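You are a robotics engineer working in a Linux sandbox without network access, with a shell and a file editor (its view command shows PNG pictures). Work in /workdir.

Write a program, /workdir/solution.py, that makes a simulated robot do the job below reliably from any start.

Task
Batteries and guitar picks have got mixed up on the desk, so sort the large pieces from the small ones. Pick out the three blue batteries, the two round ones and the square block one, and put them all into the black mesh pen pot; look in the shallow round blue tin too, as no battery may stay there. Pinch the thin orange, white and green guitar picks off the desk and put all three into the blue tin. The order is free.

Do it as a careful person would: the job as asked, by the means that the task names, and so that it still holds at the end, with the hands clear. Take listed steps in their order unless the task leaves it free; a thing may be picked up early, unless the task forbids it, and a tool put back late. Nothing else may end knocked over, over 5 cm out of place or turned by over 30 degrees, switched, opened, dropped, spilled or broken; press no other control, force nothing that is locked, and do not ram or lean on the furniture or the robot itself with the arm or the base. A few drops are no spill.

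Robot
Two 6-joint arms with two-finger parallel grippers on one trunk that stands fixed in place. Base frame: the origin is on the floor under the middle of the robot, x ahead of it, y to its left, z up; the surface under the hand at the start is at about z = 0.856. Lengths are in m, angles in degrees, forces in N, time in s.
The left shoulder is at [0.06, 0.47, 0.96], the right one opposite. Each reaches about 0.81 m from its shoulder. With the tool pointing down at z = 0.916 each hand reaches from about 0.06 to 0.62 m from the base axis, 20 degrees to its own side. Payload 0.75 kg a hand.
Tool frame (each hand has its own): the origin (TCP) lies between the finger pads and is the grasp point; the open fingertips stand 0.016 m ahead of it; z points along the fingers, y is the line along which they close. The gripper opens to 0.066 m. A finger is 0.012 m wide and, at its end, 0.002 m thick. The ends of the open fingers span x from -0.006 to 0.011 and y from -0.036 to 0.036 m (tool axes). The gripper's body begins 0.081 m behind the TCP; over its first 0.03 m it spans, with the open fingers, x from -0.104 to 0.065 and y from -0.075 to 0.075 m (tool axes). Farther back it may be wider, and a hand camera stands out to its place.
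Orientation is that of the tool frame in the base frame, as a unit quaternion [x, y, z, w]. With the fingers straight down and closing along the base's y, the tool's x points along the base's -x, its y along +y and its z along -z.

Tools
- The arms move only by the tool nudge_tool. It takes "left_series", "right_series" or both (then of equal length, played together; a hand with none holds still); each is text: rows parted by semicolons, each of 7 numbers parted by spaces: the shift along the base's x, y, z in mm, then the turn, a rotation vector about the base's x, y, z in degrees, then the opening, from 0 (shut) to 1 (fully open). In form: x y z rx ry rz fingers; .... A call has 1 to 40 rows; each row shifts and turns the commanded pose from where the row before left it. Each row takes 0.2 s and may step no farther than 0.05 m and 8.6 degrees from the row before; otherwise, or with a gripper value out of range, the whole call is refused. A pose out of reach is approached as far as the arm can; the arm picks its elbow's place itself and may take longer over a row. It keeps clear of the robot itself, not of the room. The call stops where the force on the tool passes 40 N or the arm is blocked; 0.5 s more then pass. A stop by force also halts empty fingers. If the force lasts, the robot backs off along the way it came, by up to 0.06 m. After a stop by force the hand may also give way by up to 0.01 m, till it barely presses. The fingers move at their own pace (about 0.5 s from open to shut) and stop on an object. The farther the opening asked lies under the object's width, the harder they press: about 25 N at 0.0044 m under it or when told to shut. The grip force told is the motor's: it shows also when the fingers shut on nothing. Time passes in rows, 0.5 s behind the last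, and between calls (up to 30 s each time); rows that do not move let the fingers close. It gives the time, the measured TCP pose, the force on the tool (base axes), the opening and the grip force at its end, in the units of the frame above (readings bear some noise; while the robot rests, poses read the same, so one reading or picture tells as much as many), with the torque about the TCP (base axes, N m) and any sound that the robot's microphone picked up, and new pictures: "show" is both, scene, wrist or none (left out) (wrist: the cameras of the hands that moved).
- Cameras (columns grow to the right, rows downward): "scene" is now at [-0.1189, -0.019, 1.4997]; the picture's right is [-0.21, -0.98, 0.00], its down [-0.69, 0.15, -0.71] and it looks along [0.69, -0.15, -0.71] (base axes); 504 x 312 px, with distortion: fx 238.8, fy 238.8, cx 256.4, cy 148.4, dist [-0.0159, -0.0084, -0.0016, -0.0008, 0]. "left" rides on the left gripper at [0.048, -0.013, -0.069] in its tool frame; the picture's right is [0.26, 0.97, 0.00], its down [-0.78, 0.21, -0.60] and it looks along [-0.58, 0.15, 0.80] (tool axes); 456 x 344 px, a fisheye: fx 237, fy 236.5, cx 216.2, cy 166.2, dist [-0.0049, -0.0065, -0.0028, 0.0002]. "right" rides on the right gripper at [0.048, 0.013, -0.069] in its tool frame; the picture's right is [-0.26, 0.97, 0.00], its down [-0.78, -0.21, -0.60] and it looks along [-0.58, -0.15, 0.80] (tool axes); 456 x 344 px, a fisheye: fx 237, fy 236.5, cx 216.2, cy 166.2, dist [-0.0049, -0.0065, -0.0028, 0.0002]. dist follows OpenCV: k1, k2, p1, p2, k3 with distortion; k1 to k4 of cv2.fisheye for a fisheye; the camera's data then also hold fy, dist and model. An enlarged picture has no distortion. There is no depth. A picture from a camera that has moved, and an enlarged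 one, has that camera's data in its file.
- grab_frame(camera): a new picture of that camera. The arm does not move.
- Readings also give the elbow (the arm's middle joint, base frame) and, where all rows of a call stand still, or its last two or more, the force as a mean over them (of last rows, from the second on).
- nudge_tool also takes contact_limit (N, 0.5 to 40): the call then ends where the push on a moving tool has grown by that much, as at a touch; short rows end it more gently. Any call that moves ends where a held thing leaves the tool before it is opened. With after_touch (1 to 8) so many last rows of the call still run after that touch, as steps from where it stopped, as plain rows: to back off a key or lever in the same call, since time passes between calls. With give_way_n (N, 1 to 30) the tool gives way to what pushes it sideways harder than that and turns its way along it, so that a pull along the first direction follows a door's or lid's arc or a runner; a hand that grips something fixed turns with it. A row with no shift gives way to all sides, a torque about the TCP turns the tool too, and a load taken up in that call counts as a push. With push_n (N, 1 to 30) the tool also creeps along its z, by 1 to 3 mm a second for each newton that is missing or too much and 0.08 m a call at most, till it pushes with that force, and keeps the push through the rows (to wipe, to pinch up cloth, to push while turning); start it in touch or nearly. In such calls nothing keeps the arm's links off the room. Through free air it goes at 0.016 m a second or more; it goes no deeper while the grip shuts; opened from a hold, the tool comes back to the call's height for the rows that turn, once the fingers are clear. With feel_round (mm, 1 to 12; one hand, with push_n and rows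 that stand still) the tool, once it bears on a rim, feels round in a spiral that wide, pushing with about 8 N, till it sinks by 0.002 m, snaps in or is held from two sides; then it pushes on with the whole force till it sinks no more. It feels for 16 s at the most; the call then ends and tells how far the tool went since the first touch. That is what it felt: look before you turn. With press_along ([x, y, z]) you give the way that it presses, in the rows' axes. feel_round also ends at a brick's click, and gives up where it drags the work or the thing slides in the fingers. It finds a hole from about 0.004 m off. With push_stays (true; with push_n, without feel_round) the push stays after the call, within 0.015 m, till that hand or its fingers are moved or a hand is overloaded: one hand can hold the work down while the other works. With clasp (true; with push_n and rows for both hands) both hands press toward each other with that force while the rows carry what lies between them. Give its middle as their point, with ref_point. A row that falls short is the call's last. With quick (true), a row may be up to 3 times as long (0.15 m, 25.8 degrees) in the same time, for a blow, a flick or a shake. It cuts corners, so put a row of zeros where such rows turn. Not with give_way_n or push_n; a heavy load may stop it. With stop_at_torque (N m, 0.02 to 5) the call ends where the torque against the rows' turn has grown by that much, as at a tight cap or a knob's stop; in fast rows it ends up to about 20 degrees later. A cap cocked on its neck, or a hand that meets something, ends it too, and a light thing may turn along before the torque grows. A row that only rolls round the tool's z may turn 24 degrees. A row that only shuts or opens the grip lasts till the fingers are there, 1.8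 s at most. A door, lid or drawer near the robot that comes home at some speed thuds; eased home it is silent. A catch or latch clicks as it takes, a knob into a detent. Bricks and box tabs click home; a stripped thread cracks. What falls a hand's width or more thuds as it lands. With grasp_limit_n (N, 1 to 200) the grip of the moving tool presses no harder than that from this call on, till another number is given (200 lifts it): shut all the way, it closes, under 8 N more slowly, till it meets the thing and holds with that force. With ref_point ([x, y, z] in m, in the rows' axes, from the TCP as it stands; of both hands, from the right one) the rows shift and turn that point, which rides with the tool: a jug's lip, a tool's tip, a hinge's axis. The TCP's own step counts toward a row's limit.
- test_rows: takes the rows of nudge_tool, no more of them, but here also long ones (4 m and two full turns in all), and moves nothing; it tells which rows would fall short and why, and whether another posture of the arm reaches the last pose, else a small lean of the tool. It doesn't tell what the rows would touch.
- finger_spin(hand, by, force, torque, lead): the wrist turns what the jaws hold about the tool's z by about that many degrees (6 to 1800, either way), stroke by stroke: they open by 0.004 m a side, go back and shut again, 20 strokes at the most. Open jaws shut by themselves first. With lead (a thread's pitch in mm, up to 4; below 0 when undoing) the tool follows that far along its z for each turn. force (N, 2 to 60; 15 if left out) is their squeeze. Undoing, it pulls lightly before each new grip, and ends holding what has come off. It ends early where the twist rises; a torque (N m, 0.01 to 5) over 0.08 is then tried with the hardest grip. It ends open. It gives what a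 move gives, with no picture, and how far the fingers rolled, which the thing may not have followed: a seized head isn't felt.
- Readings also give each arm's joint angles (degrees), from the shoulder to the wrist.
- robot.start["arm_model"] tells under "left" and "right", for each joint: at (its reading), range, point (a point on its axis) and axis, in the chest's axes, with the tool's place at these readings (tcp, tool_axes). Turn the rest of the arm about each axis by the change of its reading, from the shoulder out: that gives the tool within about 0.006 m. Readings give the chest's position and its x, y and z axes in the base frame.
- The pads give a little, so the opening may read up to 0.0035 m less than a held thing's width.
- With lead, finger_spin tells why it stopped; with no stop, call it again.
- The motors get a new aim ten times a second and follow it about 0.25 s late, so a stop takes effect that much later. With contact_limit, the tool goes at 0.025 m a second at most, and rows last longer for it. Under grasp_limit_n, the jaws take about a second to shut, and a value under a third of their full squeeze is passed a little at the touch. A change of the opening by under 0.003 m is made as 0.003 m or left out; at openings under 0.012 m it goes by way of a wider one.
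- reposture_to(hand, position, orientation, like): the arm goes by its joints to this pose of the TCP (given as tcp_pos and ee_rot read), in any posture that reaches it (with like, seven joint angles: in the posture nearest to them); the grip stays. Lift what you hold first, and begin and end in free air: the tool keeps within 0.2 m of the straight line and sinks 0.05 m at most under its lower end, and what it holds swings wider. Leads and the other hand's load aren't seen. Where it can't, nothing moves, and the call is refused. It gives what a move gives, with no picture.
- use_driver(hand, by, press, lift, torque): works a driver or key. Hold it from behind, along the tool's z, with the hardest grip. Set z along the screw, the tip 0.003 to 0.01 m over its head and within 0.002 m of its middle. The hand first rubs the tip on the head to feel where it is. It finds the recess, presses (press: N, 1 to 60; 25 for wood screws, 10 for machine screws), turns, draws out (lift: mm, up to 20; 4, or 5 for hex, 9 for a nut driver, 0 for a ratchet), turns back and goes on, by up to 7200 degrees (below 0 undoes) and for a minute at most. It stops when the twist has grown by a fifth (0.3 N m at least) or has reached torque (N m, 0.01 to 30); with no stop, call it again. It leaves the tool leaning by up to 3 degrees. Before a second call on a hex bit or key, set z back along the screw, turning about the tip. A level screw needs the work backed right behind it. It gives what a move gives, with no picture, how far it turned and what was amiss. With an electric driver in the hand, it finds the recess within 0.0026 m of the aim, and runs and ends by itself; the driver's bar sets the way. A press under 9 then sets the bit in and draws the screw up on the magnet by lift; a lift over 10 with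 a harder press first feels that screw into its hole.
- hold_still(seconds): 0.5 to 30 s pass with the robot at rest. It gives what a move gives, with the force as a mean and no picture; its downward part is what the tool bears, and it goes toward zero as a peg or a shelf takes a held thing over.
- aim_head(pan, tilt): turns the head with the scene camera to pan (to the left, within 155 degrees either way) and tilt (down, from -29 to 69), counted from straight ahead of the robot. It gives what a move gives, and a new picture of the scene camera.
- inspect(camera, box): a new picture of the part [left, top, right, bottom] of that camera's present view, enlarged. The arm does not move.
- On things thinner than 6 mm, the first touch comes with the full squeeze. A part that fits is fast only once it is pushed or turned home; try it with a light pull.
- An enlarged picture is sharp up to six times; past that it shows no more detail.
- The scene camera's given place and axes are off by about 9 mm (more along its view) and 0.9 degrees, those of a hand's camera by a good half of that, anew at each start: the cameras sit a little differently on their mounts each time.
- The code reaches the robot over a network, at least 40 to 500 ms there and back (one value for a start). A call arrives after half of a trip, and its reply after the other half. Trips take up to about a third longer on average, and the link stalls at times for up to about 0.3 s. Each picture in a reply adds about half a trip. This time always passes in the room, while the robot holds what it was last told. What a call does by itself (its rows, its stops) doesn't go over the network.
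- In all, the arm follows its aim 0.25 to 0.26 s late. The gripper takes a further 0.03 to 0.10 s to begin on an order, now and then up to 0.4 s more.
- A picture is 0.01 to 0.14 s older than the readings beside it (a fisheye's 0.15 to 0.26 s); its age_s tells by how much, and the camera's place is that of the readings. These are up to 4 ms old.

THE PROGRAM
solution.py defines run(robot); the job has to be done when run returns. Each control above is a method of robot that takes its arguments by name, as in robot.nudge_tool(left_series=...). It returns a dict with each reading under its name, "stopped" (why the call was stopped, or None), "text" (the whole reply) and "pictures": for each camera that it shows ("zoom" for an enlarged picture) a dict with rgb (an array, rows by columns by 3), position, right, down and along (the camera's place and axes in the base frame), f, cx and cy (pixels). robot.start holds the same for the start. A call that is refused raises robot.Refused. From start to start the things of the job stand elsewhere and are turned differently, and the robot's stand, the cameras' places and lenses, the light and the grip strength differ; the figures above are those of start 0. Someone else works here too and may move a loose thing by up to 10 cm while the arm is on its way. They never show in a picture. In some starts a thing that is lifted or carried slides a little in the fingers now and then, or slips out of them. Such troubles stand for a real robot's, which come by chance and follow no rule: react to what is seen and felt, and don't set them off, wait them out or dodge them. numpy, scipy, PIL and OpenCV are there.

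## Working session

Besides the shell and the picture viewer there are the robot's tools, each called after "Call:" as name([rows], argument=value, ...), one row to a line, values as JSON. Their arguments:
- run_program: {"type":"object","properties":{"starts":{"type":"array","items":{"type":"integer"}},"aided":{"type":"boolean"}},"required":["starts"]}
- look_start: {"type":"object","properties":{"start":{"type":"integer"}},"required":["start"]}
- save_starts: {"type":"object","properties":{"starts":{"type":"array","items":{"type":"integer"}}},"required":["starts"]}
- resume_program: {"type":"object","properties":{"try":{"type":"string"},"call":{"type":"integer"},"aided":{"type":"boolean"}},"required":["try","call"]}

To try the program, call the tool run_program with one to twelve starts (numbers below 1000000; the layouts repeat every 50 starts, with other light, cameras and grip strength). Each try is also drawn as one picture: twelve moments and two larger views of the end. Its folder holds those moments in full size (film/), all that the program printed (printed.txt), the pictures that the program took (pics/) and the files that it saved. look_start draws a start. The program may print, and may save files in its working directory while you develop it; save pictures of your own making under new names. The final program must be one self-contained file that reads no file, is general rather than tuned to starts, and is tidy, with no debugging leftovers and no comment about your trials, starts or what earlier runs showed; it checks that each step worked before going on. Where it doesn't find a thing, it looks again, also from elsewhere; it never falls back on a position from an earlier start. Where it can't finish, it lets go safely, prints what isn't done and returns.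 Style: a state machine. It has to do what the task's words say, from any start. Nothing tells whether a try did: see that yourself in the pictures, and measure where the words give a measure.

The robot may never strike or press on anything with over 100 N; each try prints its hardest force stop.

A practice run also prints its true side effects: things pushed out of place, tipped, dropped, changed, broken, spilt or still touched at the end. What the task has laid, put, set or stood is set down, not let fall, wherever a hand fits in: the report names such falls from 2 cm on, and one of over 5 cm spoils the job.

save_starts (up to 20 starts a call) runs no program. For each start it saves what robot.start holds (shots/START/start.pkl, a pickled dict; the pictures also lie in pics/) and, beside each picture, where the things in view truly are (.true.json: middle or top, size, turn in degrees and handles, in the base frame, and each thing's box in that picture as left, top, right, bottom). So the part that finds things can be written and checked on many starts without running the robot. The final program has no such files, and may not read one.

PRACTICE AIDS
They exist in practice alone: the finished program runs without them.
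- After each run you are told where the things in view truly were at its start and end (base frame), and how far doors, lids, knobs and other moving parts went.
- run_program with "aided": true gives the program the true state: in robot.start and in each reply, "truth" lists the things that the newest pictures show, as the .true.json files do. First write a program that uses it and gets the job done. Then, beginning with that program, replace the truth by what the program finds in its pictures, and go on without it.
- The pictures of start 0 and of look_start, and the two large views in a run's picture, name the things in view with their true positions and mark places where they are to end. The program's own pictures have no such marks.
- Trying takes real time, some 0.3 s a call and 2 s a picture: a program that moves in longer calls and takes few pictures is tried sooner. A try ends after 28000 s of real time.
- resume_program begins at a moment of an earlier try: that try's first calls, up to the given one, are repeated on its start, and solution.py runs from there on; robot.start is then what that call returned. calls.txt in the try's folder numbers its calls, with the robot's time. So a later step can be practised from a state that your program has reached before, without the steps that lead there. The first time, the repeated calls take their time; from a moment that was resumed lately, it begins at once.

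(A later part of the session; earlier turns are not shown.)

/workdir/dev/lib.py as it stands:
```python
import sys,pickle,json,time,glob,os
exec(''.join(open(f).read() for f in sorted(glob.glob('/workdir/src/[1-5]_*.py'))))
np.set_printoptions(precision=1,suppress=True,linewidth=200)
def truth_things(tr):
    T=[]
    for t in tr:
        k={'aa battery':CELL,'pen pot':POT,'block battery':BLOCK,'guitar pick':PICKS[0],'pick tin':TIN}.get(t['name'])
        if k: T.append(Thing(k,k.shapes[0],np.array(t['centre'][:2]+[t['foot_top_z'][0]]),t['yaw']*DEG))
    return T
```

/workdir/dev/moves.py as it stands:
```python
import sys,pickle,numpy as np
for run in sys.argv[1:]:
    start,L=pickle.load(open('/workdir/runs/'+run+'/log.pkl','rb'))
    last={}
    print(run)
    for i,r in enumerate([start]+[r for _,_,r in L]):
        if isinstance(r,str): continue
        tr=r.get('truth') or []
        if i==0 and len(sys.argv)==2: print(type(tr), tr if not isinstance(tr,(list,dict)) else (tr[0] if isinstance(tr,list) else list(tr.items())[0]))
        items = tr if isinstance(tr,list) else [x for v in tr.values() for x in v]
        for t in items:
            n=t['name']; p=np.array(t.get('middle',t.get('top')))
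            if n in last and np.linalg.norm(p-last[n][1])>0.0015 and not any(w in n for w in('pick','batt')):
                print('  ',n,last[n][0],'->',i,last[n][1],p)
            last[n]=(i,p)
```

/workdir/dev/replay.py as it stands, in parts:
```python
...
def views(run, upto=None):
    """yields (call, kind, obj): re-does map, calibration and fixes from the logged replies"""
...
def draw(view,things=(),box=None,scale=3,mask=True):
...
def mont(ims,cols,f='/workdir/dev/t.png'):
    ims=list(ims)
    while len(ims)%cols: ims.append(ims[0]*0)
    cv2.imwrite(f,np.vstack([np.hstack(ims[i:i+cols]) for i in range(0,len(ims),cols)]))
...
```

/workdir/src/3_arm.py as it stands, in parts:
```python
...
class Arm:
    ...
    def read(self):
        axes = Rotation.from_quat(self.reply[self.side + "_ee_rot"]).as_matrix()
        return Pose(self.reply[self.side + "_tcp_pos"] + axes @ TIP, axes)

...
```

```bash
cd /workdir && sed -i "s/t.get('middle',t.get('top'))/t.get('centre',t.get('top'))/" dev/moves.py && python dev/moves.py 025_start11 025_start10 025_start4 023_start0; cat dev/cache.py dev/r4.py; ls /tmp/cache
```

```text
025_start11
   patch cable plug 14 -> 14 [ 0.613 -0.07   0.862] [ 0.613 -0.025  0.862]
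   patch cable plug 14 -> 15 [ 0.613 -0.025  0.862] [ 0.613 -0.07   0.862]
   patch cable plug 15 -> 15 [ 0.613 -0.07   0.862] [ 0.613 -0.025  0.862]
   patch cable plug 15 -> 16 [ 0.613 -0.025  0.862] [ 0.613 -0.07   0.862]
   patch cable plug 16 -> 16 [ 0.613 -0.07   0.862] [ 0.613 -0.025  0.862]
   patch cable plug 24 -> 24 [ 0.613 -0.025  0.862] [ 0.613 -0.07   0.862]
   patch cable plug 24 -> 25 [ 0.613 -0.07   0.862] [ 0.613 -0.025  0.862]
   patch cable plug 25 -> 25 [ 0.613 -0.025  0.862] [ 0.613 -0.07   0.862]
   patch cable plug 25 -> 26 [ 0.613 -0.07   0.862] [ 0.613 -0.025  0.862]
   patch cable plug 26 -> 26 [ 0.613 -0.025  0.862] [ 0.613 -0.07   0.862]
   patch cable plug 26 -> 27 [ 0.613 -0.07   0.862] [ 0.613 -0.025  0.862]
   patch cable plug 27 -> 27 [ 0.613 -0.025  0.862] [ 0.613 -0.07   0.862]
   patch cable plug 27 -> 28 [ 0.613 -0.07   0.862] [ 0.613 -0.025  0.862]
   patch cable plug 28 -> 28 [ 0.613 -0.025  0.862] [ 0.613 -0.07   0.862]
   patch cable plug 28 -> 29 [ 0.613 -0.07   0.862] [ 0.613 -0.025  0.862]
   patch cable plug 29 -> 29 [ 0.613 -0.025  0.862] [ 0.613 -0.07   0.862]
   patch cable plug 29 -> 29 [ 0.613 -0.07   0.862] [0.693 0.005 0.862]
   patch cable plug 29 -> 30 [0.693 0.005 0.862] [ 0.613 -0.025  0.862]
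   patch cable plug 30 -> 30 [ 0.613 -0.025  0.862] [ 0.613 -0.07   0.862]
   patch cable plug 30 -> 30 [ 0.613 -0.07   0.862] [0.693 0.005 0.862]
   patch cable plug 30 -> 31 [0.693 0.005 0.862] [ 0.613 -0.025  0.862]
   patch cable plug 31 -> 31 [ 0.613 -0.025  0.862] [ 0.613 -0.07   0.862]
   patch cable plug 31 -> 32 [ 0.613 -0.07   0.862] [ 0.613 -0.025  0.862]
   patch cable plug 32 -> 32 [ 0.613 -0.025  0.862] [ 0.613 -0.07   0.862]
   patch cable plug 32 -> 32 [ 0.613 -0.07   0.862] [0.693 0.005 0.862]
   patch cable plug 32 -> 33 [0.693 0.005 0.862] [ 0.613 -0.025  0.862]
   patch cable plug 33 -> 33 [ 0.613 -0.025  0.862] [ 0.613 -0.07   0.862]
   patch cable plug 33 -> 33 [ 0.613 -0.07   0.862] [0.693 0.005 0.862]
   patch cable plug 33 -> 33 [0.693 0.005 0.862] [ 0.693 -0.1    0.862]
   patch cable plug 33 -> 34 [ 0.693 -0.1    0.862] [ 0.613 -0.025  0.862]
   patch cable plug 34 -> 34 [ 0.613 -0.025  0.862] [ 0.613 -0.07   0.862]
   patch cable plug 34 -> 34 [ 0.613 -0.07   0.862] [0.693 0.005 0.862]
   patch cable plug 34 -> 34 [0.693 0.005 0.862] [ 0.693 -0.1    0.862]
   patch cable plug 34 -> 35 [ 0.693 -0.1    0.862] [ 0.613 -0.025  0.862]
   patch cable plug 35 -> 35 [ 0.613 -0.025  0.862] [ 0.613 -0.07   0.862]
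   patch cable plug 35 -> 35 [ 0.613 -0.07   0.862] [0.693 0.005 0.862]
   patch cable plug 35 -> 35 [0.693 0.005 0.862] [ 0.693 -0.1    0.862]
   patch cable plug 35 -> 36 [ 0.693 -0.1    0.862] [ 0.613 -0.025  0.862]
   patch cable plug 36 -> 36 [ 0.613 -0.025  0.862] [ 0.613 -0.07   0.862]
   patch cable plug 36 -> 36 [ 0.613 -0.07   0.862] [0.693 0.005 0.862]
   patch cable plug 36 -> 36 [0.693 0.005 0.862] [ 0.693 -0.1    0.862]
   pen pot 36 -> 37 [0.545 0.    0.905] [0.546 0.002 0.905]
   patch cable plug 36 -> 37 [ 0.693 -0.1    0.862] [ 0.613 -0.025  0.862]
   patch cable plug 37 -> 37 [ 0.613 -0.025  0.862] [ 0.613 -0.07   0.862]
   patch cable plug 37 -> 37 [ 0.613 -0.07   0.862] [0.693 0.005 0.862]
   patch cable plug 37 -> 37 [0.693 0.005 0.862] [ 0.693 -0.1    0.862]
   patch cable plug 37 -> 38 [ 0.693 -0.1    0.862] [ 0.613 -0.025  0.862]
   patch cable plug 38 -> 38 [ 0.613 -0.025  0.862] [ 0.613 -0.07   0.862]
   patch cable plug 38 -> 38 [ 0.613 -0.07   0.862] [0.693 0.005 0.862]
   patch cable plug 38 -> 38 [0.693 0.005 0.862] [ 0.693 -0.1    0.862]
   patch cable plug 38 -> 39 [ 0.693 -0.1    0.862] [ 0.613 -0.025  0.862]
   patch cable plug 39 -> 39 [ 0.613 -0.025  0.862] [ 0.613 -0.07   0.862]
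   patch cable plug 39 -> 39 [ 0.613 -0.07   0.862] [0.693 0.005 0.862]
   patch cable plug 39 -> 39 [0.693 0.005 0.862] [ 0.693 -0.1    0.862]
   patch cable plug 39 -> 41 [ 0.693 -0.1    0.862] [ 0.613 -0.07   0.862]
   patch cable plug 41 -> 41 [ 0.613 -0.07   0.862] [ 0.693 -0.1    0.862]
   patch cable plug 41 -> 42 [ 0.693 -0.1    0.862] [ 0.613 -0.07   0.862]
   patch cable plug 42 -> 42 [ 0.613 -0.07   0.862] [ 0.693 -0.1    0.862]
   patch cable plug 42 -> 42 [ 0.693 -0.1    0.862] [ 0.613 -0.025  0.862]
   patch cable plug 42 -> 43 [ 0.613 -0.025  0.862] [ 0.613 -0.07   0.862]
   patch cable plug 43 -> 43 [ 0.613 -0.07   0.862] [ 0.693 -0.1    0.862]
   patch cable plug 43 -> 43 [ 0.693 -0.1    0.862] [ 0.613 -0.025  0.862]
   patch cable plug 43 -> 44 [ 0.613 -0.025  0.862] [ 0.613 -0.07   0.862]
   patch cable plug 44 -> 44 [ 0.613 -0.07   0.862] [ 0.693 -0.1    0.862]
   patch cable plug 44 -> 44 [ 0.693 -0.1    0.862] [ 0.613 -0.025  0.862]
   patch cable plug 44 -> 45 [ 0.613 -0.025  0.862] [ 0.613 -0.07   0.862]
   patch cable plug 45 -> 45 [ 0.613 -0.07   0.862] [ 0.693 -0.1    0.862]
   patch cable plug 45 -> 45 [ 0.693 -0.1    0.862] [ 0.613 -0.025  0.862]
   patch cable plug 45 -> 46 [ 0.613 -0.025  0.862] [ 0.613 -0.07   0.862]
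   patch cable plug 46 -> 46 [ 0.613 -0.07   0.862] [ 0.693 -0.1    0.862]
   patch cable plug 46 -> 46 [ 0.693 -0.1    0.862] [ 0.613 -0.025  0.862]
   patch cable plug 46 -> 47 [ 0.613 -0.025  0.862] [ 0.613 -0.07   0.862]
   patch cable plug 47 -> 47 [ 0.613 -0.07   0.862] [ 0.693 -0.1    0.862]
   patch cable plug 47 -> 47 [ 0.693 -0.1    0.862] [ 0.613 -0.025  0.862]
   patch cable plug 47 -> 48 [ 0.613 -0.025  0.862] [ 0.613 -0.07   0.862]
   patch cable plug 48 -> 48 [ 0.613 -0.07   0.862] [ 0.693 -0.1    0.862]
   patch cable plug 48 -> 48 [ 0.693 -0.1    0.862] [ 0.613 -0.025  0.862]
   patch cable plug 48 -> 49 [ 0.613 -0.025  0.862] [ 0.613 -0.07   0.862]
   patch cable plug 49 -> 49 [ 0.613 -0.07   0.862] [ 0.693 -0.1    0.862]
   patch cable plug 49 -> 49 [ 0.693 -0.1    0.862] [ 0.613 -0.025  0.862]
   patch cable plug 50 -> 50 [ 0.613 -0.025  0.862] [ 0.613 -0.07   0.862]
   patch cable plug 50 -> 50 [ 0.613 -0.07   0.862] [0.693 0.005 0.862]
   patch cable plug 50 -> 50 [0.693 0.005 0.862] [ 0.693 -0.1    0.862]
   patch cable plug 50 -> 51 [ 0.693 -0.1    0.862] [ 0.613 -0.025  0.862]
   patch cable plug 51 -> 51 [ 0.613 -0.025  0.862] [ 0.613 -0.07   0.862]
   patch cable plug 51 -> 51 [ 0.613 -0.07   0.862] [0.693 0.005 0.862]
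   patch cable plug 51 -> 51 [0.693 0.005 0.862] [ 0.693 -0.1    0.862]
   patch cable plug 51 -> 52 [ 0.693 -0.1    0.862] [ 0.613 -0.025  0.862]
   patch cable plug 52 -> 52 [ 0.613 -0.025  0.862] [ 0.613 -0.07   0.862]
   patch cable plug 52 -> 52 [ 0.613 -0.07   0.862] [0.693 0.005 0.862]
   patch cable plug 52 -> 52 [0.693 0.005 0.862] [ 0.693 -0.1    0.862]
   patch cable plug 52 -> 53 [ 0.693 -0.1    0.862] [ 0.613 -0.025  0.862]
   patch cable plug 53 -> 53 [ 0.613 -0.025  0.862] [ 0.613 -0.07   0.862]
   patch cable plug 53 -> 53 [ 0.613 -0.07   0.862] [0.693 0.005 0.862]
   patch cable plug 53 -> 53 [0.693 0.005 0.862] [ 0.693 -0.1    0.862]
   patch cable plug 53 -> 54 [ 0.693 -0.1    0.862] [ 0.613 -0.025  0.862]
   patch cable plug 54 -> 54 [ 0.613 -0.025  0.862] [ 0.613 -0.07   0.862]
   patch cable plug 54 -> 54 [ 0.613 -0.07   0.862] [0.693 0.005 0.862]
   patch cable plug 54 -> 54 [0.693 0.005 0.862] [ 0.693 -0.1    0.862]
   patch cable plug 54 -> 55 [ 0.693 -0.1    0.862] [ 0.613 -0.025  0.862]
   patch cable plug 55 -> 55 [ 0.613 -0.025  0.862] [ 0.613 -0.07   0.862]
   patch cable plug 55 -> 55 [ 0.613 -0.07   0.862] [0.693 0.005 0.862]
   patch cable plug 55 -> 55 [0.693 0.005 0.862] [ 0.693 -0.1    0.862]
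   patch cable plug 55 -> 56 [ 0.693 -0.1    0.862] [ 0.613 -0.025  0.862]
   patch cable plug 56 -> 56 [ 0.613 -0.025  0.862] [ 0.613 -0.07   0.862]
   patch cable plug 56 -> 56 [ 0.613 -0.07   0.862] [0.693 0.005 0.862]
   patch cable plug 56 -> 56 [0.693 0.005 0.862] [ 0.693 -0.1    0.862]
   patch cable plug 56 -> 57 [ 0.693 -0.1    0.862] [ 0.613 -0.025  0.862]
   patch cable plug 57 -> 57 [ 0.613 -0.025  0.862] [ 0.613 -0.07   0.862]
   patch cable plug 57 -> 57 [ 0.613 -0.07   0.862] [0.693 0.005 0.862]
   patch cable plug 57 -> 57 [0.693 0.005 0.862] [ 0.693 -0.1    0.862]
   patch cable plug 57 -> 58 [ 0.693 -0.1    0.862] [ 0.613 -0.025  0.862]
   patch cable plug 58 -> 58 [ 0.613 -0.025  0.862] [ 0.613 -0.07   0.862]
   patch cable plug 58 -> 58 [ 0.613 -0.07   0.862] [0.693 0.005 0.862]
   patch cable plug 58 -> 58 [0.693 0.005 0.862] [ 0.693 -0.1    0.862]
   patch cable plug 58 -> 59 [ 0.693 -0.1    0.862] [ 0.613 -0.025  0.862]
   patch cable plug 59 -> 59 [ 0.613 -0.025  0.862] [ 0.613 -0.07   0.862]
   patch cable plug 59 -> 59 [ 0.613 -0.07   0.862] [0.693 0.005 0.862]
   patch cable plug 59 -> 59 [0.693 0.005 0.862] [ 0.693 -0.1    0.862]
   patch cable plug 59 -> 70 [ 0.693 -0.1    0.862] [ 0.613 -0.025  0.862]
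   patch cable plug 70 -> 70 [ 0.613 -0.025  0.862] [ 0.613 -0.07   0.862]
   patch cable plug 70 -> 70 [ 0.613 -0.07   0.862] [0.693 0.005 0.862]
   patch cable plug 70 -> 71 [0.693 0.005 0.862] [ 0.613 -0.025  0.862]
   patch cable plug 71 -> 71 [ 0.613 -0.025  0.862] [ 0.613 -0.07   0.862]
   patch cable plug 71 -> 71 [ 0.613 -0.07   0.862] [0.693 0.005 0.862]
   patch cable plug 71 -> 71 [0.693 0.005 0.862] [ 0.693 -0.1    0.862]
   patch cable plug 71 -> 72 [ 0.693 -0.1    0.862] [ 0.613 -0.025  0.862]
   patch cable plug 72 -> 72 [ 0.613 -0.025  0.862] [ 0.613 -0.07   0.862]
   patch cable plug 72 -> 72 [ 0.613 -0.07   0.862] [0.693 0.005 0.862]
   patch cable plug 72 -> 72 [0.693 0.005 0.862] [ 0.693 -0.1    0.862]
   patch cable plug 72 -> 73 [ 0.693 -0.1    0.862] [ 0.613 -0.025  0.862]
   patch cable plug 73 -> 73 [ 0.613 -0.025  0.862] [ 0.613 -0.07   0.862]
   patch cable plug 73 -> 73 [ 0.613 -0.07   0.862] [0.693 0.005 0.862]
   patch cable plug 73 -> 73 [0.693 0.005 0.862] [ 0.693 -0.1    0.862]
   patch cable plug 73 -> 74 [ 0.693 -0.1    0.862] [ 0.613 -0.025  0.862]
   patch cable plug 74 -> 74 [ 0.613 -0.025  0.862] [ 0.613 -0.07   0.862]
   patch cable plug 74 -> 74 [ 0.613 -0.07   0.862] [0.693 0.005 0.862]
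   patch cable plug 74 -> 74 [0.693 0.005 0.862] [ 0.693 -0.1    0.862]
   patch cable plug 74 -> 75 [ 0.693 -0.1    0.862] [ 0.613 -0.025  0.862]
   patch cable plug 75 -> 75 [ 0.613 -0.025  0.862] [ 0.613 -0.07   0.862]
   patch cable plug 75 -> 75 [ 0.613 -0.07   0.862] [0.693 0.005 0.862]
   patch cable plug 75 -> 75 [0.693 0.005 0.862] [ 0.693 -0.1    0.862]
   patch cable plug 75 -> 76 [ 0.693 -0.1    0.862] [ 0.613 -0.025  0.862]
   patch cable plug 76 -> 76 [ 0.613 -0.025  0.862] [ 0.613 -0.07   0.862]
   patch cable plug 76 -> 76 [ 0.613 -0.07   0.862] [0.693 0.005 0.862]
   patch cable plug 76 -> 76 [0.693 0.005 0.862] [ 0.693 -0.1    0.862]
   patch cable plug 76 -> 77 [ 0.693 -0.1    0.862] [ 0.613 -0.025  0.862]
   patch cable plug 77 -> 77 [ 0.613 -0.025  0.862] [ 0.613 -0.07   0.862]
   patch cable plug 77 -> 77 [ 0.613 -0.07   0.862] [0.693 0.005 0.862]
   patch cable plug 77 -> 77 [0.693 0.005 0.862] [ 0.693 -0.1    0.862]
   patch cable plug 77 -> 78 [ 0.693 -0.1    0.862] [ 0.613 -0.025  0.862]
   patch cable plug 78 -> 78 [ 0.613 -0.025  0.862] [ 0.613 -0.07   0.862]
   patch cable plug 78 -> 78 [ 0.613 -0.07   0.862] [0.693 0.005 0.862]
   patch cable plug 78 -> 78 [0.693 0.005 0.862] [ 0.693 -0.1    0.862]
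   patch cable plug 78 -> 79 [ 0.693 -0.1    0.862] [ 0.613 -0.025  0.862]
   patch cable plug 79 -> 79 [ 0.613 -0.025  0.862] [ 0.613 -0.07   0.862]
   patch cable plug 79 -> 79 [ 0.613 -0.07   0.862] [0.693 0.005 0.862]
   patch cable plug 79 -> 79 [0.693 0.005 0.862] [ 0.693 -0.1    0.862]
   patch cable plug 79 -> 101 [ 0.693 -0.1    0.862] [ 0.613 -0.025  0.862]
   patch cable plug 101 -> 101 [ 0.613 -0.025  0.862] [ 0.613 -0.07   0.862]
   patch cable plug 101 -> 102 [ 0.613 -0.07   0.862] [ 0.613 -0.025  0.862]
   patch cable plug 102 -> 102 [ 0.613 -0.025  0.862] [ 0.613 -0.07   0.862]
   patch cable plug 102 -> 103 [ 0.613 -0.07   0.862] [ 0.613 -0.025  0.862]
   patch cable plug 103 -> 103 [ 0.613 -0.025  0.862] [ 0.613 -0.07   0.862]
   patch cable plug 103 -> 104 [ 0.613 -0.07   0.862] [ 0.613 -0.025  0.862]
   patch cable plug 104 -> 104 [ 0.613 -0.025  0.862] [ 0.613 -0.07   0.862]
   patch cable plug 104 -> 105 [ 0.613 -0.07   0.862] [ 0.613 -0.025  0.862]
   patch cable plug 105 -> 105 [ 0.613 -0.025  0.862] [ 0.613 -0.07   0.862]
   patch cable plug 105 -> 106 [ 0.613 -0.07   0.862] [ 0.613 -0.025  0.862]
   patch cable plug 106 -> 106 [ 0.613 -0.025  0.862] [ 0.613 -0.07   0.862]
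   patch cable plug 106 -> 107 [ 0.613 -0.07   0.862] [ 0.613 -0.025  0.862]
   patch cable plug 107 -> 107 [ 0.613 -0.025  0.862] [ 0.613 -0.07   0.862]
   patch cable plug 107 -> 108 [ 0.613 -0.07   0.862] [ 0.613 -0.025  0.862]
   patch cable plug 108 -> 108 [ 0.613 -0.025  0.862] [ 0.613 -0.07   0.862]
   patch cable plug 110 -> 110 [ 0.613 -0.07   0.862] [ 0.693 -0.1    0.862]
   patch cable plug 110 -> 111 [ 0.693 -0.1    0.862] [ 0.613 -0.07   0.862]
   patch cable plug 111 -> 111 [ 0.613 -0.07   0.862] [ 0.693 -0.1    0.862]
   patch cable plug 111 -> 112 [ 0.693 -0.1    0.862] [ 0.613 -0.07   0.862]
   patch cable plug 112 -> 112 [ 0.613 -0.07   0.862] [ 0.693 -0.1    0.862]
   patch cable plug 112 -> 113 [ 0.693 -0.1    0.862] [ 0.613 -0.07   0.862]
   patch cable plug 113 -> 113 [ 0.613 -0.07   0.862] [ 0.693 -0.1    0.862]
   patch cable plug 113 -> 114 [ 0.693 -0.1    0.862] [ 0.613 -0.07   0.862]
   patch cable plug 114 -> 114 [ 0.613 -0.07   0.862] [ 0.693 -0.1    0.862]
   patch cable plug 114 -> 115 [ 0.693 -0.1    0.862] [ 0.613 -0.025  0.862]
   patch cable plug 115 -> 115 [ 0.613 -0.025  0.862] [ 0.613 -0.07   0.862]
   patch cable plug 115 -> 115 [ 0.613 -0.07   0.862] [0.693 0.005 0.862]
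   patch cable plug 115 -> 116 [0.693 0.005 0.862] [ 0.613 -0.07   0.862]
   patch cable plug 120 -> 122 [ 0.613 -0.07   0.862] [ 0.613 -0.025  0.862]
   patch cable plug 122 -> 122 [ 0.613 -0.025  0.862] [ 0.613 -0.07   0.862]
   patch cable plug 129 -> 141 [ 0.613 -0.07   0.862] [ 0.613 -0.025  0.862]
   patch cable plug 141 -> 141 [ 0.613 -0.025  0.862] [ 0.613 -0.07   0.862]
   patch cable plug 141 -> 142 [ 0.613 -0.07   0.862] [ 0.613 -0.025  0.862]
   patch cable plug 142 -> 142 [ 0.613 -0.025  0.862] [ 0.613 -0.07   0.862]
   patch cable plug 142 -> 142 [ 0.613 -0.07   0.862] [0.693 0.005 0.862]
   pen pot 142 -> 143 [0.547 0.004 0.905] [ 0.559 -0.002  0.905]
   patch cable plug 142 -> 143 [0.693 0.005 0.862] [ 0.615 -0.034  0.862]
   patch cable plug 143 -> 143 [ 0.615 -0.034  0.862] [ 0.613 -0.07   0.862]
   patch cable plug 143 -> 143 [ 0.613 -0.07   0.862] [0.693 0.005 0.862]
   patch cable plug 143 -> 143 [0.693 0.005 0.862] [ 0.693 -0.1    0.862]
   pen pot 143 -> 144 [ 0.559 -0.002  0.905] [ 0.576 -0.009  0.905]
   patch cable plug 143 -> 144 [ 0.693 -0.1    0.862] [ 0.613 -0.07   0.862]
   patch cable plug 144 -> 144 [ 0.613 -0.07   0.862] [0.693 0.005 0.862]
< truncated lines 204-955 >
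...> 68 [ 0.613 -0.025  0.862] [ 0.613 -0.07   0.862]
   patch cable plug 68 -> 68 [ 0.613 -0.07   0.862] [0.693 0.005 0.862]
   patch cable plug 68 -> 68 [0.693 0.005 0.862] [ 0.693 -0.1    0.862]
   patch cable plug 68 -> 69 [ 0.693 -0.1    0.862] [ 0.613 -0.025  0.862]
   patch cable plug 69 -> 69 [ 0.613 -0.025  0.862] [ 0.613 -0.07   0.862]
   patch cable plug 69 -> 69 [ 0.613 -0.07   0.862] [0.693 0.005 0.862]
   patch cable plug 69 -> 69 [0.693 0.005 0.862] [ 0.693 -0.1    0.862]
   patch cable plug 69 -> 70 [ 0.693 -0.1    0.862] [ 0.613 -0.025  0.862]
   patch cable plug 70 -> 70 [ 0.613 -0.025  0.862] [ 0.613 -0.07   0.862]
   patch cable plug 70 -> 70 [ 0.613 -0.07   0.862] [0.693 0.005 0.862]
   patch cable plug 70 -> 70 [0.693 0.005 0.862] [ 0.693 -0.1    0.862]
   patch cable plug 70 -> 71 [ 0.693 -0.1    0.862] [ 0.613 -0.025  0.862]
   patch cable plug 71 -> 71 [ 0.613 -0.025  0.862] [ 0.613 -0.07   0.862]
   patch cable plug 71 -> 71 [ 0.613 -0.07   0.862] [0.693 0.005 0.862]
   patch cable plug 71 -> 71 [0.693 0.005 0.862] [ 0.693 -0.1    0.862]
   patch cable plug 71 -> 72 [ 0.693 -0.1    0.862] [ 0.613 -0.025  0.862]
   patch cable plug 72 -> 72 [ 0.613 -0.025  0.862] [ 0.613 -0.07   0.862]
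   patch cable plug 72 -> 72 [ 0.613 -0.07   0.862] [0.693 0.005 0.862]
   patch cable plug 72 -> 72 [0.693 0.005 0.862] [ 0.693 -0.1    0.862]
   patch cable plug 72 -> 73 [ 0.693 -0.1    0.862] [ 0.613 -0.025  0.862]
   patch cable plug 73 -> 73 [ 0.613 -0.025  0.862] [ 0.613 -0.07   0.862]
   patch cable plug 73 -> 73 [ 0.613 -0.07   0.862] [0.693 0.005 0.862]
   patch cable plug 73 -> 73 [0.693 0.005 0.862] [ 0.693 -0.1    0.862]
   patch cable plug 73 -> 75 [ 0.693 -0.1    0.862] [ 0.613 -0.07   0.862]
   patch cable plug 75 -> 75 [ 0.613 -0.07   0.862] [ 0.613 -0.025  0.862]
   patch cable plug 75 -> 76 [ 0.613 -0.025  0.862] [ 0.613 -0.07   0.862]
   patch cable plug 76 -> 76 [ 0.613 -0.07   0.862] [ 0.613 -0.025  0.862]
   patch cable plug 76 -> 77 [ 0.613 -0.025  0.862] [ 0.613 -0.07   0.862]
   patch cable plug 77 -> 77 [ 0.613 -0.07   0.862] [ 0.613 -0.025  0.862]
   patch cable plug 77 -> 77 [ 0.613 -0.025  0.862] [ 0.693 -0.1    0.862]
   patch cable plug 77 -> 78 [ 0.693 -0.1    0.862] [ 0.613 -0.07   0.862]
   patch cable plug 78 -> 78 [ 0.613 -0.07   0.862] [ 0.613 -0.025  0.862]
   patch cable plug 78 -> 78 [ 0.613 -0.025  0.862] [ 0.693 -0.1    0.862]
   patch cable plug 78 -> 79 [ 0.693 -0.1    0.862] [ 0.613 -0.025  0.862]
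   patch cable plug 79 -> 79 [ 0.613 -0.025  0.862] [ 0.613 -0.07   0.862]
   patch cable plug 79 -> 80 [ 0.613 -0.07   0.862] [ 0.613 -0.025  0.862]
   patch cable plug 80 -> 80 [ 0.613 -0.025  0.862] [ 0.613 -0.07   0.862]
   patch cable plug 80 -> 82 [ 0.613 -0.07   0.862] [ 0.613 -0.025  0.862]
   patch cable plug 82 -> 82 [ 0.613 -0.025  0.862] [ 0.613 -0.07   0.862]
   patch cable plug 83 -> 83 [ 0.613 -0.07   0.862] [0.693 0.005 0.862]
   patch cable plug 86 -> 88 [0.693 0.005 0.862] [ 0.613 -0.07   0.862]
   patch cable plug 88 -> 88 [ 0.613 -0.07   0.862] [0.693 0.005 0.862]
   patch cable plug 88 -> 88 [0.693 0.005 0.862] [ 0.693 -0.1    0.862]
   patch cable plug 88 -> 89 [ 0.693 -0.1    0.862] [ 0.613 -0.07   0.862]
   patch cable plug 89 -> 89 [ 0.613 -0.07   0.862] [0.693 0.005 0.862]
   patch cable plug 89 -> 89 [0.693 0.005 0.862] [ 0.693 -0.1    0.862]
   patch cable plug 89 -> 90 [ 0.693 -0.1    0.862] [ 0.613 -0.07   0.862]
   patch cable plug 90 -> 90 [ 0.613 -0.07   0.862] [0.693 0.005 0.862]
   patch cable plug 90 -> 90 [0.693 0.005 0.862] [ 0.693 -0.1    0.862]
   patch cable plug 90 -> 91 [ 0.693 -0.1    0.862] [ 0.613 -0.07   0.862]
   patch cable plug 91 -> 91 [ 0.613 -0.07   0.862] [0.693 0.005 0.862]
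   patch cable plug 91 -> 91 [0.693 0.005 0.862] [ 0.693 -0.1    0.862]
   patch cable plug 91 -> 92 [ 0.693 -0.1    0.862] [ 0.613 -0.07   0.862]
   patch cable plug 109 -> 110 [ 0.613 -0.07   0.862] [ 0.613 -0.025  0.862]
   patch cable plug 110 -> 110 [ 0.613 -0.025  0.862] [ 0.613 -0.07   0.862]
   patch cable plug 110 -> 116 [ 0.613 -0.07   0.862] [ 0.613 -0.025  0.862]
   patch cable plug 116 -> 116 [ 0.613 -0.025  0.862] [ 0.613 -0.07   0.862]
   patch cable plug 116 -> 117 [ 0.613 -0.07   0.862] [ 0.613 -0.025  0.862]
   patch cable plug 117 -> 117 [ 0.613 -0.025  0.862] [ 0.613 -0.07   0.862]
   patch cable plug 120 -> 124 [ 0.613 -0.07   0.862] [ 0.613 -0.025  0.862]
   patch cable plug 126 -> 126 [ 0.613 -0.025  0.862] [ 0.613 -0.07   0.862]
   patch cable plug 126 -> 127 [ 0.613 -0.07   0.862] [ 0.613 -0.025  0.862]
   patch cable plug 127 -> 127 [ 0.613 -0.025  0.862] [ 0.613 -0.07   0.862]
   patch cable plug 127 -> 128 [ 0.613 -0.07   0.862] [ 0.613 -0.025  0.862]
   patch cable plug 128 -> 128 [ 0.613 -0.025  0.862] [ 0.613 -0.07   0.862]
   patch cable plug 128 -> 129 [ 0.613 -0.07   0.862] [ 0.613 -0.025  0.862]
   patch cable plug 129 -> 129 [ 0.613 -0.025  0.862] [ 0.613 -0.07   0.862]
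   patch cable plug 129 -> 130 [ 0.613 -0.07   0.862] [ 0.613 -0.025  0.862]
   patch cable plug 130 -> 130 [ 0.613 -0.025  0.862] [ 0.613 -0.07   0.862]
   patch cable plug 130 -> 131 [ 0.613 -0.07   0.862] [ 0.613 -0.025  0.862]
   patch cable plug 131 -> 131 [ 0.613 -0.025  0.862] [ 0.613 -0.07   0.862]
   patch cable plug 133 -> 133 [ 0.613 -0.07   0.862] [ 0.613 -0.025  0.862]
   patch cable plug 133 -> 134 [ 0.613 -0.025  0.862] [ 0.613 -0.07   0.862]
   patch cable plug 140 -> 140 [ 0.613 -0.07   0.862] [ 0.693 -0.1    0.862]
   patch cable plug 140 -> 141 [ 0.693 -0.1    0.862] [ 0.613 -0.07   0.862]
   patch cable plug 141 -> 141 [ 0.613 -0.07   0.862] [0.693 0.005 0.862]
   patch cable plug 141 -> 141 [0.693 0.005 0.862] [ 0.693 -0.1    0.862]
   patch cable plug 141 -> 142 [ 0.693 -0.1    0.862] [ 0.613 -0.07   0.862]
   patch cable plug 142 -> 142 [ 0.613 -0.07   0.862] [0.693 0.005 0.862]
   patch cable plug 142 -> 142 [0.693 0.005 0.862] [ 0.693 -0.1    0.862]
   patch cable plug 142 -> 143 [ 0.693 -0.1    0.862] [ 0.613 -0.07   0.862]
   patch cable plug 143 -> 143 [ 0.613 -0.07   0.862] [0.693 0.005 0.862]
   patch cable plug 143 -> 143 [0.693 0.005 0.862] [ 0.693 -0.1    0.862]
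   patch cable plug 143 -> 144 [ 0.693 -0.1    0.862] [ 0.613 -0.07   0.862]
   patch cable plug 144 -> 144 [ 0.613 -0.07   0.862] [0.693 0.005 0.862]
   patch cable plug 144 -> 144 [0.693 0.005 0.862] [ 0.693 -0.1    0.862]
   patch cable plug 144 -> 145 [ 0.693 -0.1    0.862] [ 0.613 -0.07   0.862]
   patch cable plug 145 -> 145 [ 0.613 -0.07   0.862] [0.693 0.005 0.862]
   patch cable plug 145 -> 145 [0.693 0.005 0.862] [ 0.693 -0.1    0.862]
   patch cable plug 145 -> 146 [ 0.693 -0.1    0.862] [ 0.613 -0.07   0.862]
   patch cable plug 146 -> 146 [ 0.613 -0.07   0.862] [0.693 0.005 0.862]
   patch cable plug 146 -> 146 [0.693 0.005 0.862] [ 0.693 -0.1    0.862]
   patch cable plug 146 -> 147 [ 0.693 -0.1    0.862] [ 0.613 -0.07   0.862]
   patch cable plug 147 -> 147 [ 0.613 -0.07   0.862] [0.693 0.005 0.862]
   patch cable plug 147 -> 147 [0.693 0.005 0.862] [ 0.693 -0.1    0.862]
   patch cable plug 147 -> 148 [ 0.693 -0.1    0.862] [ 0.613 -0.025  0.862]
   patch cable plug 148 -> 148 [ 0.613 -0.025  0.862] [ 0.613 -0.07   0.862]
   patch cable plug 148 -> 148 [ 0.613 -0.07   0.862] [0.693 0.005 0.862]
   patch cable plug 148 -> 148 [0.693 0.005 0.862] [ 0.693 -0.1    0.862]
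   patch cable plug 148 -> 149 [ 0.693 -0.1    0.862] [ 0.613 -0.07   0.862]
   patch cable plug 149 -> 149 [ 0.613 -0.07   0.862] [ 0.693 -0.1    0.862]
   patch cable plug 149 -> 150 [ 0.693 -0.1    0.862] [ 0.613 -0.07   0.862]
   patch cable plug 150 -> 150 [ 0.613 -0.07   0.862] [ 0.693 -0.1    0.862]
   patch cable plug 150 -> 150 [ 0.693 -0.1    0.862] [0.693 0.005 0.862]
   patch cable plug 150 -> 151 [0.693 0.005 0.862] [ 0.613 -0.07   0.862]
   patch cable plug 151 -> 151 [ 0.613 -0.07   0.862] [ 0.613 -0.025  0.862]
   patch cable plug 151 -> 151 [ 0.613 -0.025  0.862] [ 0.693 -0.1    0.862]
   patch cable plug 151 -> 151 [ 0.693 -0.1    0.862] [0.693 0.005 0.862]
   patch cable plug 151 -> 152 [0.693 0.005 0.862] [ 0.613 -0.07   0.862]
   patch cable plug 152 -> 152 [ 0.613 -0.07   0.862] [ 0.613 -0.025  0.862]
   patch cable plug 152 -> 152 [ 0.613 -0.025  0.862] [ 0.693 -0.1    0.862]
   patch cable plug 152 -> 152 [ 0.693 -0.1    0.862] [0.693 0.005 0.862]
   patch cable plug 152 -> 153 [0.693 0.005 0.862] [ 0.613 -0.07   0.862]
   patch cable plug 153 -> 153 [ 0.613 -0.07   0.862] [ 0.613 -0.025  0.862]
   patch cable plug 153 -> 153 [ 0.613 -0.025  0.862] [ 0.693 -0.1    0.862]
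   patch cable plug 153 -> 154 [ 0.693 -0.1    0.862] [ 0.613 -0.07   0.862]
   patch cable plug 154 -> 154 [ 0.613 -0.07   0.862] [ 0.613 -0.025  0.862]
   patch cable plug 154 -> 155 [ 0.613 -0.025  0.862] [ 0.613 -0.07   0.862]
   patch cable plug 155 -> 155 [ 0.613 -0.07   0.862] [ 0.693 -0.1    0.862]
   patch cable plug 155 -> 156 [ 0.693 -0.1    0.862] [ 0.613 -0.07   0.862]
   patch cable plug 156 -> 156 [ 0.613 -0.07   0.862] [ 0.693 -0.1    0.862]
   patch cable plug 156 -> 157 [ 0.693 -0.1    0.862] [ 0.613 -0.07   0.862]
   patch cable plug 157 -> 157 [ 0.613 -0.07   0.862] [ 0.693 -0.1    0.862]
   patch cable plug 157 -> 158 [ 0.693 -0.1    0.862] [ 0.613 -0.07   0.862]
   patch cable plug 159 -> 159 [ 0.613 -0.07   0.862] [ 0.613 -0.025  0.862]
   patch cable plug 159 -> 160 [ 0.613 -0.025  0.862] [ 0.613 -0.07   0.862]
   patch cable plug 160 -> 160 [ 0.613 -0.07   0.862] [ 0.613 -0.025  0.862]
   patch cable plug 160 -> 161 [ 0.613 -0.025  0.862] [ 0.613 -0.07   0.862]
   patch cable plug 161 -> 161 [ 0.613 -0.07   0.862] [ 0.613 -0.025  0.862]
   patch cable plug 161 -> 162 [ 0.613 -0.025  0.862] [ 0.613 -0.07   0.862]
   patch cable plug 162 -> 162 [ 0.613 -0.07   0.862] [ 0.613 -0.025  0.862]
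   patch cable plug 162 -> 163 [ 0.613 -0.025  0.862] [ 0.613 -0.07   0.862]
   patch cable plug 163 -> 163 [ 0.613 -0.07   0.862] [ 0.613 -0.025  0.862]
   patch cable plug 163 -> 164 [ 0.613 -0.025  0.862] [ 0.613 -0.07   0.862]
   patch cable plug 164 -> 164 [ 0.613 -0.07   0.862] [ 0.613 -0.025  0.862]
   patch cable plug 164 -> 166 [ 0.613 -0.025  0.862] [ 0.613 -0.07   0.862]
   patch cable plug 169 -> 169 [ 0.613 -0.07   0.862] [ 0.613 -0.025  0.862]
   patch cable plug 169 -> 170 [ 0.613 -0.025  0.862] [ 0.613 -0.07   0.862]
   patch cable plug 170 -> 170 [ 0.613 -0.07   0.862] [ 0.613 -0.025  0.862]
   patch cable plug 170 -> 171 [ 0.613 -0.025  0.862] [ 0.613 -0.07   0.862]
   patch cable plug 171 -> 171 [ 0.613 -0.07   0.862] [ 0.613 -0.025  0.862]
   patch cable plug 171 -> 172 [ 0.613 -0.025  0.862] [ 0.613 -0.07   0.862]
   patch cable plug 172 -> 172 [ 0.613 -0.07   0.862] [ 0.613 -0.025  0.862]
   patch cable plug 172 -> 173 [ 0.613 -0.025  0.862] [ 0.613 -0.07   0.862]
   patch cable plug 173 -> 173 [ 0.613 -0.07   0.862] [ 0.613 -0.025  0.862]
   patch cable plug 173 -> 174 [ 0.613 -0.025  0.862] [ 0.613 -0.07   0.862]
   patch cable plug 174 -> 174 [ 0.613 -0.07   0.862] [ 0.613 -0.025  0.862]
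   patch cable plug 174 -> 175 [ 0.613 -0.025  0.862] [ 0.613 -0.07   0.862]
   patch cable plug 175 -> 175 [ 0.613 -0.07   0.862] [0.693 0.005 0.862]
   patch cable plug 175 -> 175 [0.693 0.005 0.862] [ 0.693 -0.1    0.862]
   patch cable plug 175 -> 176 [ 0.693 -0.1    0.862] [ 0.613 -0.07   0.862]
   patch cable plug 176 -> 176 [ 0.613 -0.07   0.862] [0.693 0.005 0.862]
   patch cable plug 176 -> 176 [0.693 0.005 0.862] [ 0.693 -0.1    0.862]
   patch cable plug 176 -> 177 [ 0.693 -0.1    0.862] [ 0.613 -0.07   0.862]
   patch cable plug 177 -> 177 [ 0.613 -0.07   0.862] [0.693 0.005 0.862]
   patch cable plug 177 -> 177 [0.693 0.005 0.862] [ 0.693 -0.1    0.862]
   patch cable plug 177 -> 178 [ 0.693 -0.1    0.862] [ 0.613 -0.07   0.862]
   patch cable plug 178 -> 178 [ 0.613 -0.07   0.862] [0.693 0.005 0.862]
   patch cable plug 178 -> 178 [0.693 0.005 0.862] [ 0.693 -0.1    0.862]
   patch cable plug 178 -> 179 [ 0.693 -0.1    0.862] [ 0.613 -0.07   0.862]
   patch cable plug 179 -> 179 [ 0.613 -0.07   0.862] [0.693 0.005 0.862]
   patch cable plug 179 -> 179 [0.693 0.005 0.862] [ 0.693 -0.1    0.862]
   patch cable plug 179 -> 180 [ 0.693 -0.1    0.862] [ 0.613 -0.07   0.862]
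   patch cable plug 180 -> 180 [ 0.613 -0.07   0.862] [0.693 0.005 0.862]
   patch cable plug 180 -> 180 [0.693 0.005 0.862] [ 0.693 -0.1    0.862]
   patch cable plug 180 -> 181 [ 0.693 -0.1    0.862] [ 0.613 -0.07   0.862]
   patch cable plug 181 -> 181 [ 0.613 -0.07   0.862] [0.693 0.005 0.862]
   patch cable plug 181 -> 181 [0.693 0.005 0.862] [ 0.693 -0.1    0.862]
   patch cable plug 181 -> 182 [ 0.693 -0.1    0.862] [ 0.613 -0.025  0.862]
   patch cable plug 182 -> 182 [ 0.613 -0.025  0.862] [ 0.613 -0.07   0.862]
   patch cable plug 182 -> 182 [ 0.613 -0.07   0.862] [0.693 0.005 0.862]
   patch cable plug 182 -> 182 [0.693 0.005 0.862] [ 0.693 -0.1    0.862]
# caches located views of runs, with the truth, for offline work on the finders
exec(open('/workdir/dev/replay.py').read())
os.makedirs('/tmp/cache',exist_ok=True)
for run in sys.argv[1:]:
    if os.path.exists('/tmp/cache/'+run): continue
    start,L=load(run); out=[]; truth={}
    tr=[start.get('truth')]+[None if isinstance(r,str) else r.get('truth') for _,_,r in L]
    for i,k,o,v in views(run):
        d=o if k=='map' else o.desk
        out.append(dict(call=i,kind=k,rgb=v.rgb.round().astype(np.uint8),eye=v.eye,axes=v.axes,focal=v.focal,centre=v.centre,bend=v.bend,clear=v.clear,band=v.band,
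            edge=tuple(d.edge),fix=None if k=='map' else (o.pairs and len(o.pairs[0])),truth=[t for x in (tr[i-5:i+1] if k=='map' else tr[i:i+1]) for t in (x or [])]))
    pickle.dump(out,open('/tmp/cache/'+run,'wb'))
exec(open('/workdir/dev/replay.py').read())
for run in sorted(os.listdir('/tmp/cache')):
    s=run
    D=list(cached(run)); d=[d for d in D if d['kind']=='map'][1]; v=d['view']
    tr={t['name']:np.array(t['centre']) for t in d['truth'] if 'centre' in t}
    tin=best_of(Finder(v,TIN).search()); c=tin.place+(tr['pen pot']-tr['pick tin'])*(1,1,0); pot=Thing(POT,POT.shapes[0],c)
    for e in [d]+[x for x in D if x['kind']=='map'][2:][-1:]:
        F=Finder(e['view'],POT); S=F.seeds(); fits=[f for xy in S for f in F.fits_at(xy)]
        t=F.refit(pot); w=best_of(f for f in fits if f.apart(pot)>=0.02); b=best_of(fits)
        s+=' | true %.2f best %.2f %s wrong %.2f seed %s'%(t.score,b.score,(b.place-c)[:2]*1000,w.score,min((S-c[:2])*1000,key=np.linalg.norm))
    for e in D:
        if run.startswith('024') and e['call'] in {'024_start2':(28,29,38),'024_start1':(25,26,35)}.get(run,()):
            F=Finder(e['view'],POT); f=F.refit(pot); w=max(F.refit(replace(pot,place=c+np.append(o,0))).score for o in np.concatenate([ring(0.03,8),ring(0.06,8)]))
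            s+=' h%.2f/%.2f'%(f.score,w)
    print(s)
009_start4
009_start5
009_start6
009_start7
023_start0
023_start1
023_start2
023_start3
024_start1
024_start10
024_start2
```

```bash
cd /workdir && cat > dev/v1.py <<'EOF'
exec(open('/workdir/dev/replay.py').read())
ims=[]
for run in ('025_start10','025_start11'):
    for i,k,o,v in views(run):
        if k=='map' and i>15:
            im=draw(v,scale=2,box=((470,350),130)); cv2.putText(im,'%s %d'%(run,i),(5,20),0,0.6,(0,255,255),2); ims.append(im)
mont(ims,4)
EOF
python dev/v1.py
```

```text
(no output)
```

```bash
cd /workdir && sed -i "s/not any(w in n for w in('pick','batt'))/n in ('pen pot','pick tin')/" dev/moves.py && sed -i '/if i==0 and len/d' dev/moves.py && python dev/moves.py 025_start11 025_start10 025_start4 023_start0 | head -30
```

```text
025_start11
   pick tin 28 -> 29 [0.43  0.    0.867] [ 0.431 -0.002  0.867]
   pick tin 29 -> 30 [ 0.431 -0.002  0.867] [ 0.434 -0.002  0.867]
   pick tin 30 -> 31 [ 0.434 -0.002  0.867] [0.432 0.001 0.867]
   pen pot 36 -> 37 [0.545 0.    0.905] [0.546 0.002 0.905]
   pen pot 142 -> 143 [0.547 0.004 0.905] [ 0.559 -0.002  0.905]
   pen pot 143 -> 144 [ 0.559 -0.002  0.905] [ 0.576 -0.009  0.905]
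025_start10
   pen pot 36 -> 37 [0.545 0.05  0.905] [0.547 0.048 0.905]
025_start4
   pick tin 31 -> 32 [ 0.43  -0.05   0.867] [ 0.436 -0.049  0.867]
   pen pot 38 -> 39 [0.495 0.071 0.905] [0.497 0.073 0.905]
023_start0
   pick tin 30 -> 31 [0.43  0.    0.867] [0.429 0.003 0.867]
```

View /workdir/dev/t.png

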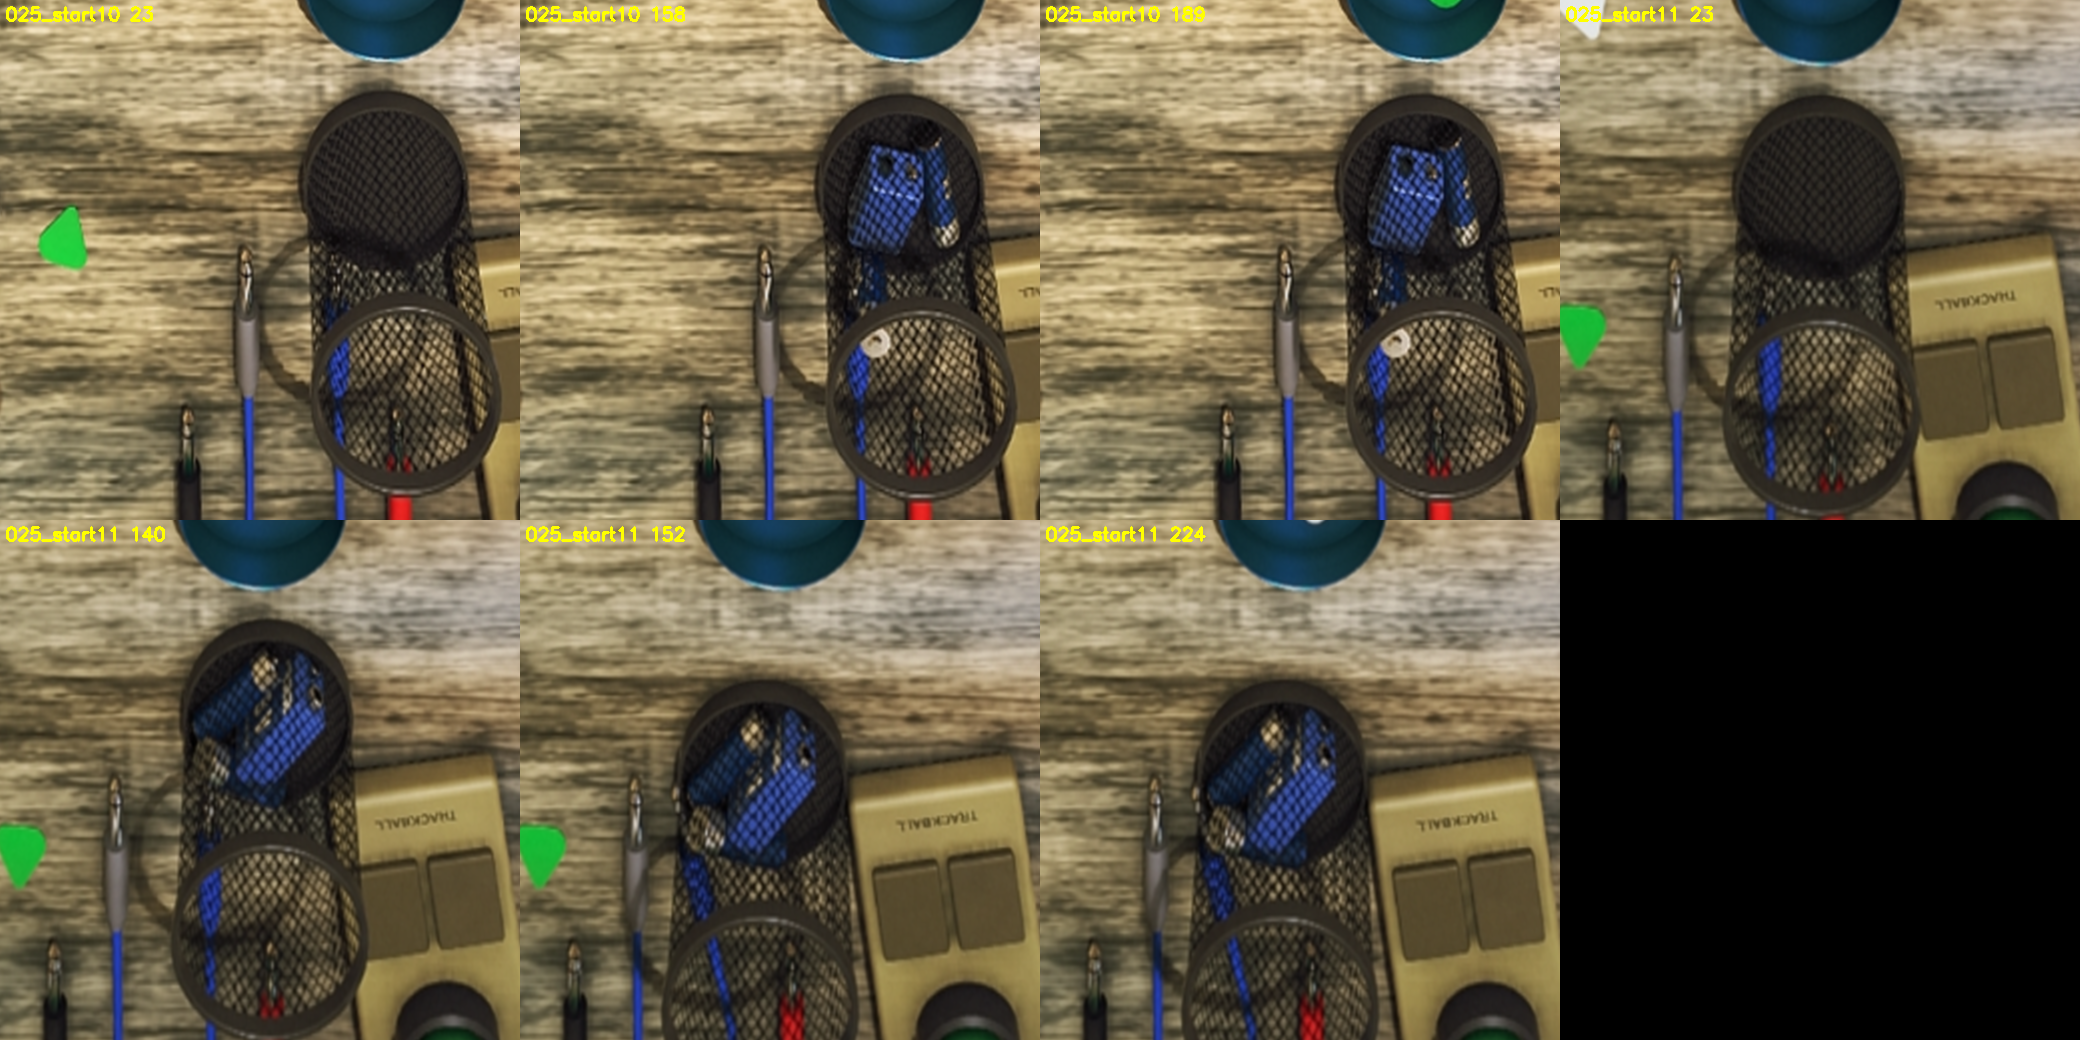

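```bash
cd /workdir && ls runs/*/log.pkl | sed 's/runs.//;s/.log.pkl//' | tr '\n' ' '; nproc; (for r in 025_start2 025_start4 025_start5 025_start6 025_start10 025_start11; do python dev/cache.py $r & done; wait); ls /tmp/cache; cat dev/lib.py
```

```text
004_start0 005_start0 007_start0 008_start0 009_start1 009_start2 009_start4 009_start5 009_start6 009_start7 013_start1 013_start4 014_start1 015_start1 015_start4 016_start1 016_start3 017_start1 017_start3 018_start1 018_start3 019_start3 020_start3 021_start3 022_start3 023_start0 023_start1 023_start2 023_start3 024_start1 024_start10 024_start2 025_start10 025_start11 025_start2 025_start4 025_start5 025_start6 2
009_start4
009_start5
009_start6
009_start7
023_start0
023_start1
023_start2
023_start3
024_start1
024_start10
024_start2
025_start10
025_start11
025_start2
025_start4
025_start5
025_start6
import sys,pickle,json,time,glob,os
exec(''.join(open(f).read() for f in sorted(glob.glob('/workdir/src/[1-5]_*.py'))))
np.set_printoptions(precision=1,suppress=True,linewidth=200)
def truth_things(tr):
    T=[]
    for t in tr:
        k={'aa battery':CELL,'pen pot':POT,'block battery':BLOCK,'guitar pick':PICKS[0],'pick tin':TIN}.get(t['name'])
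        if k: T.append(Thing(k,k.shapes[0],np.array(t['centre'][:2]+[t['foot_top_z'][0]]),t['yaw']*DEG))
    return T
```

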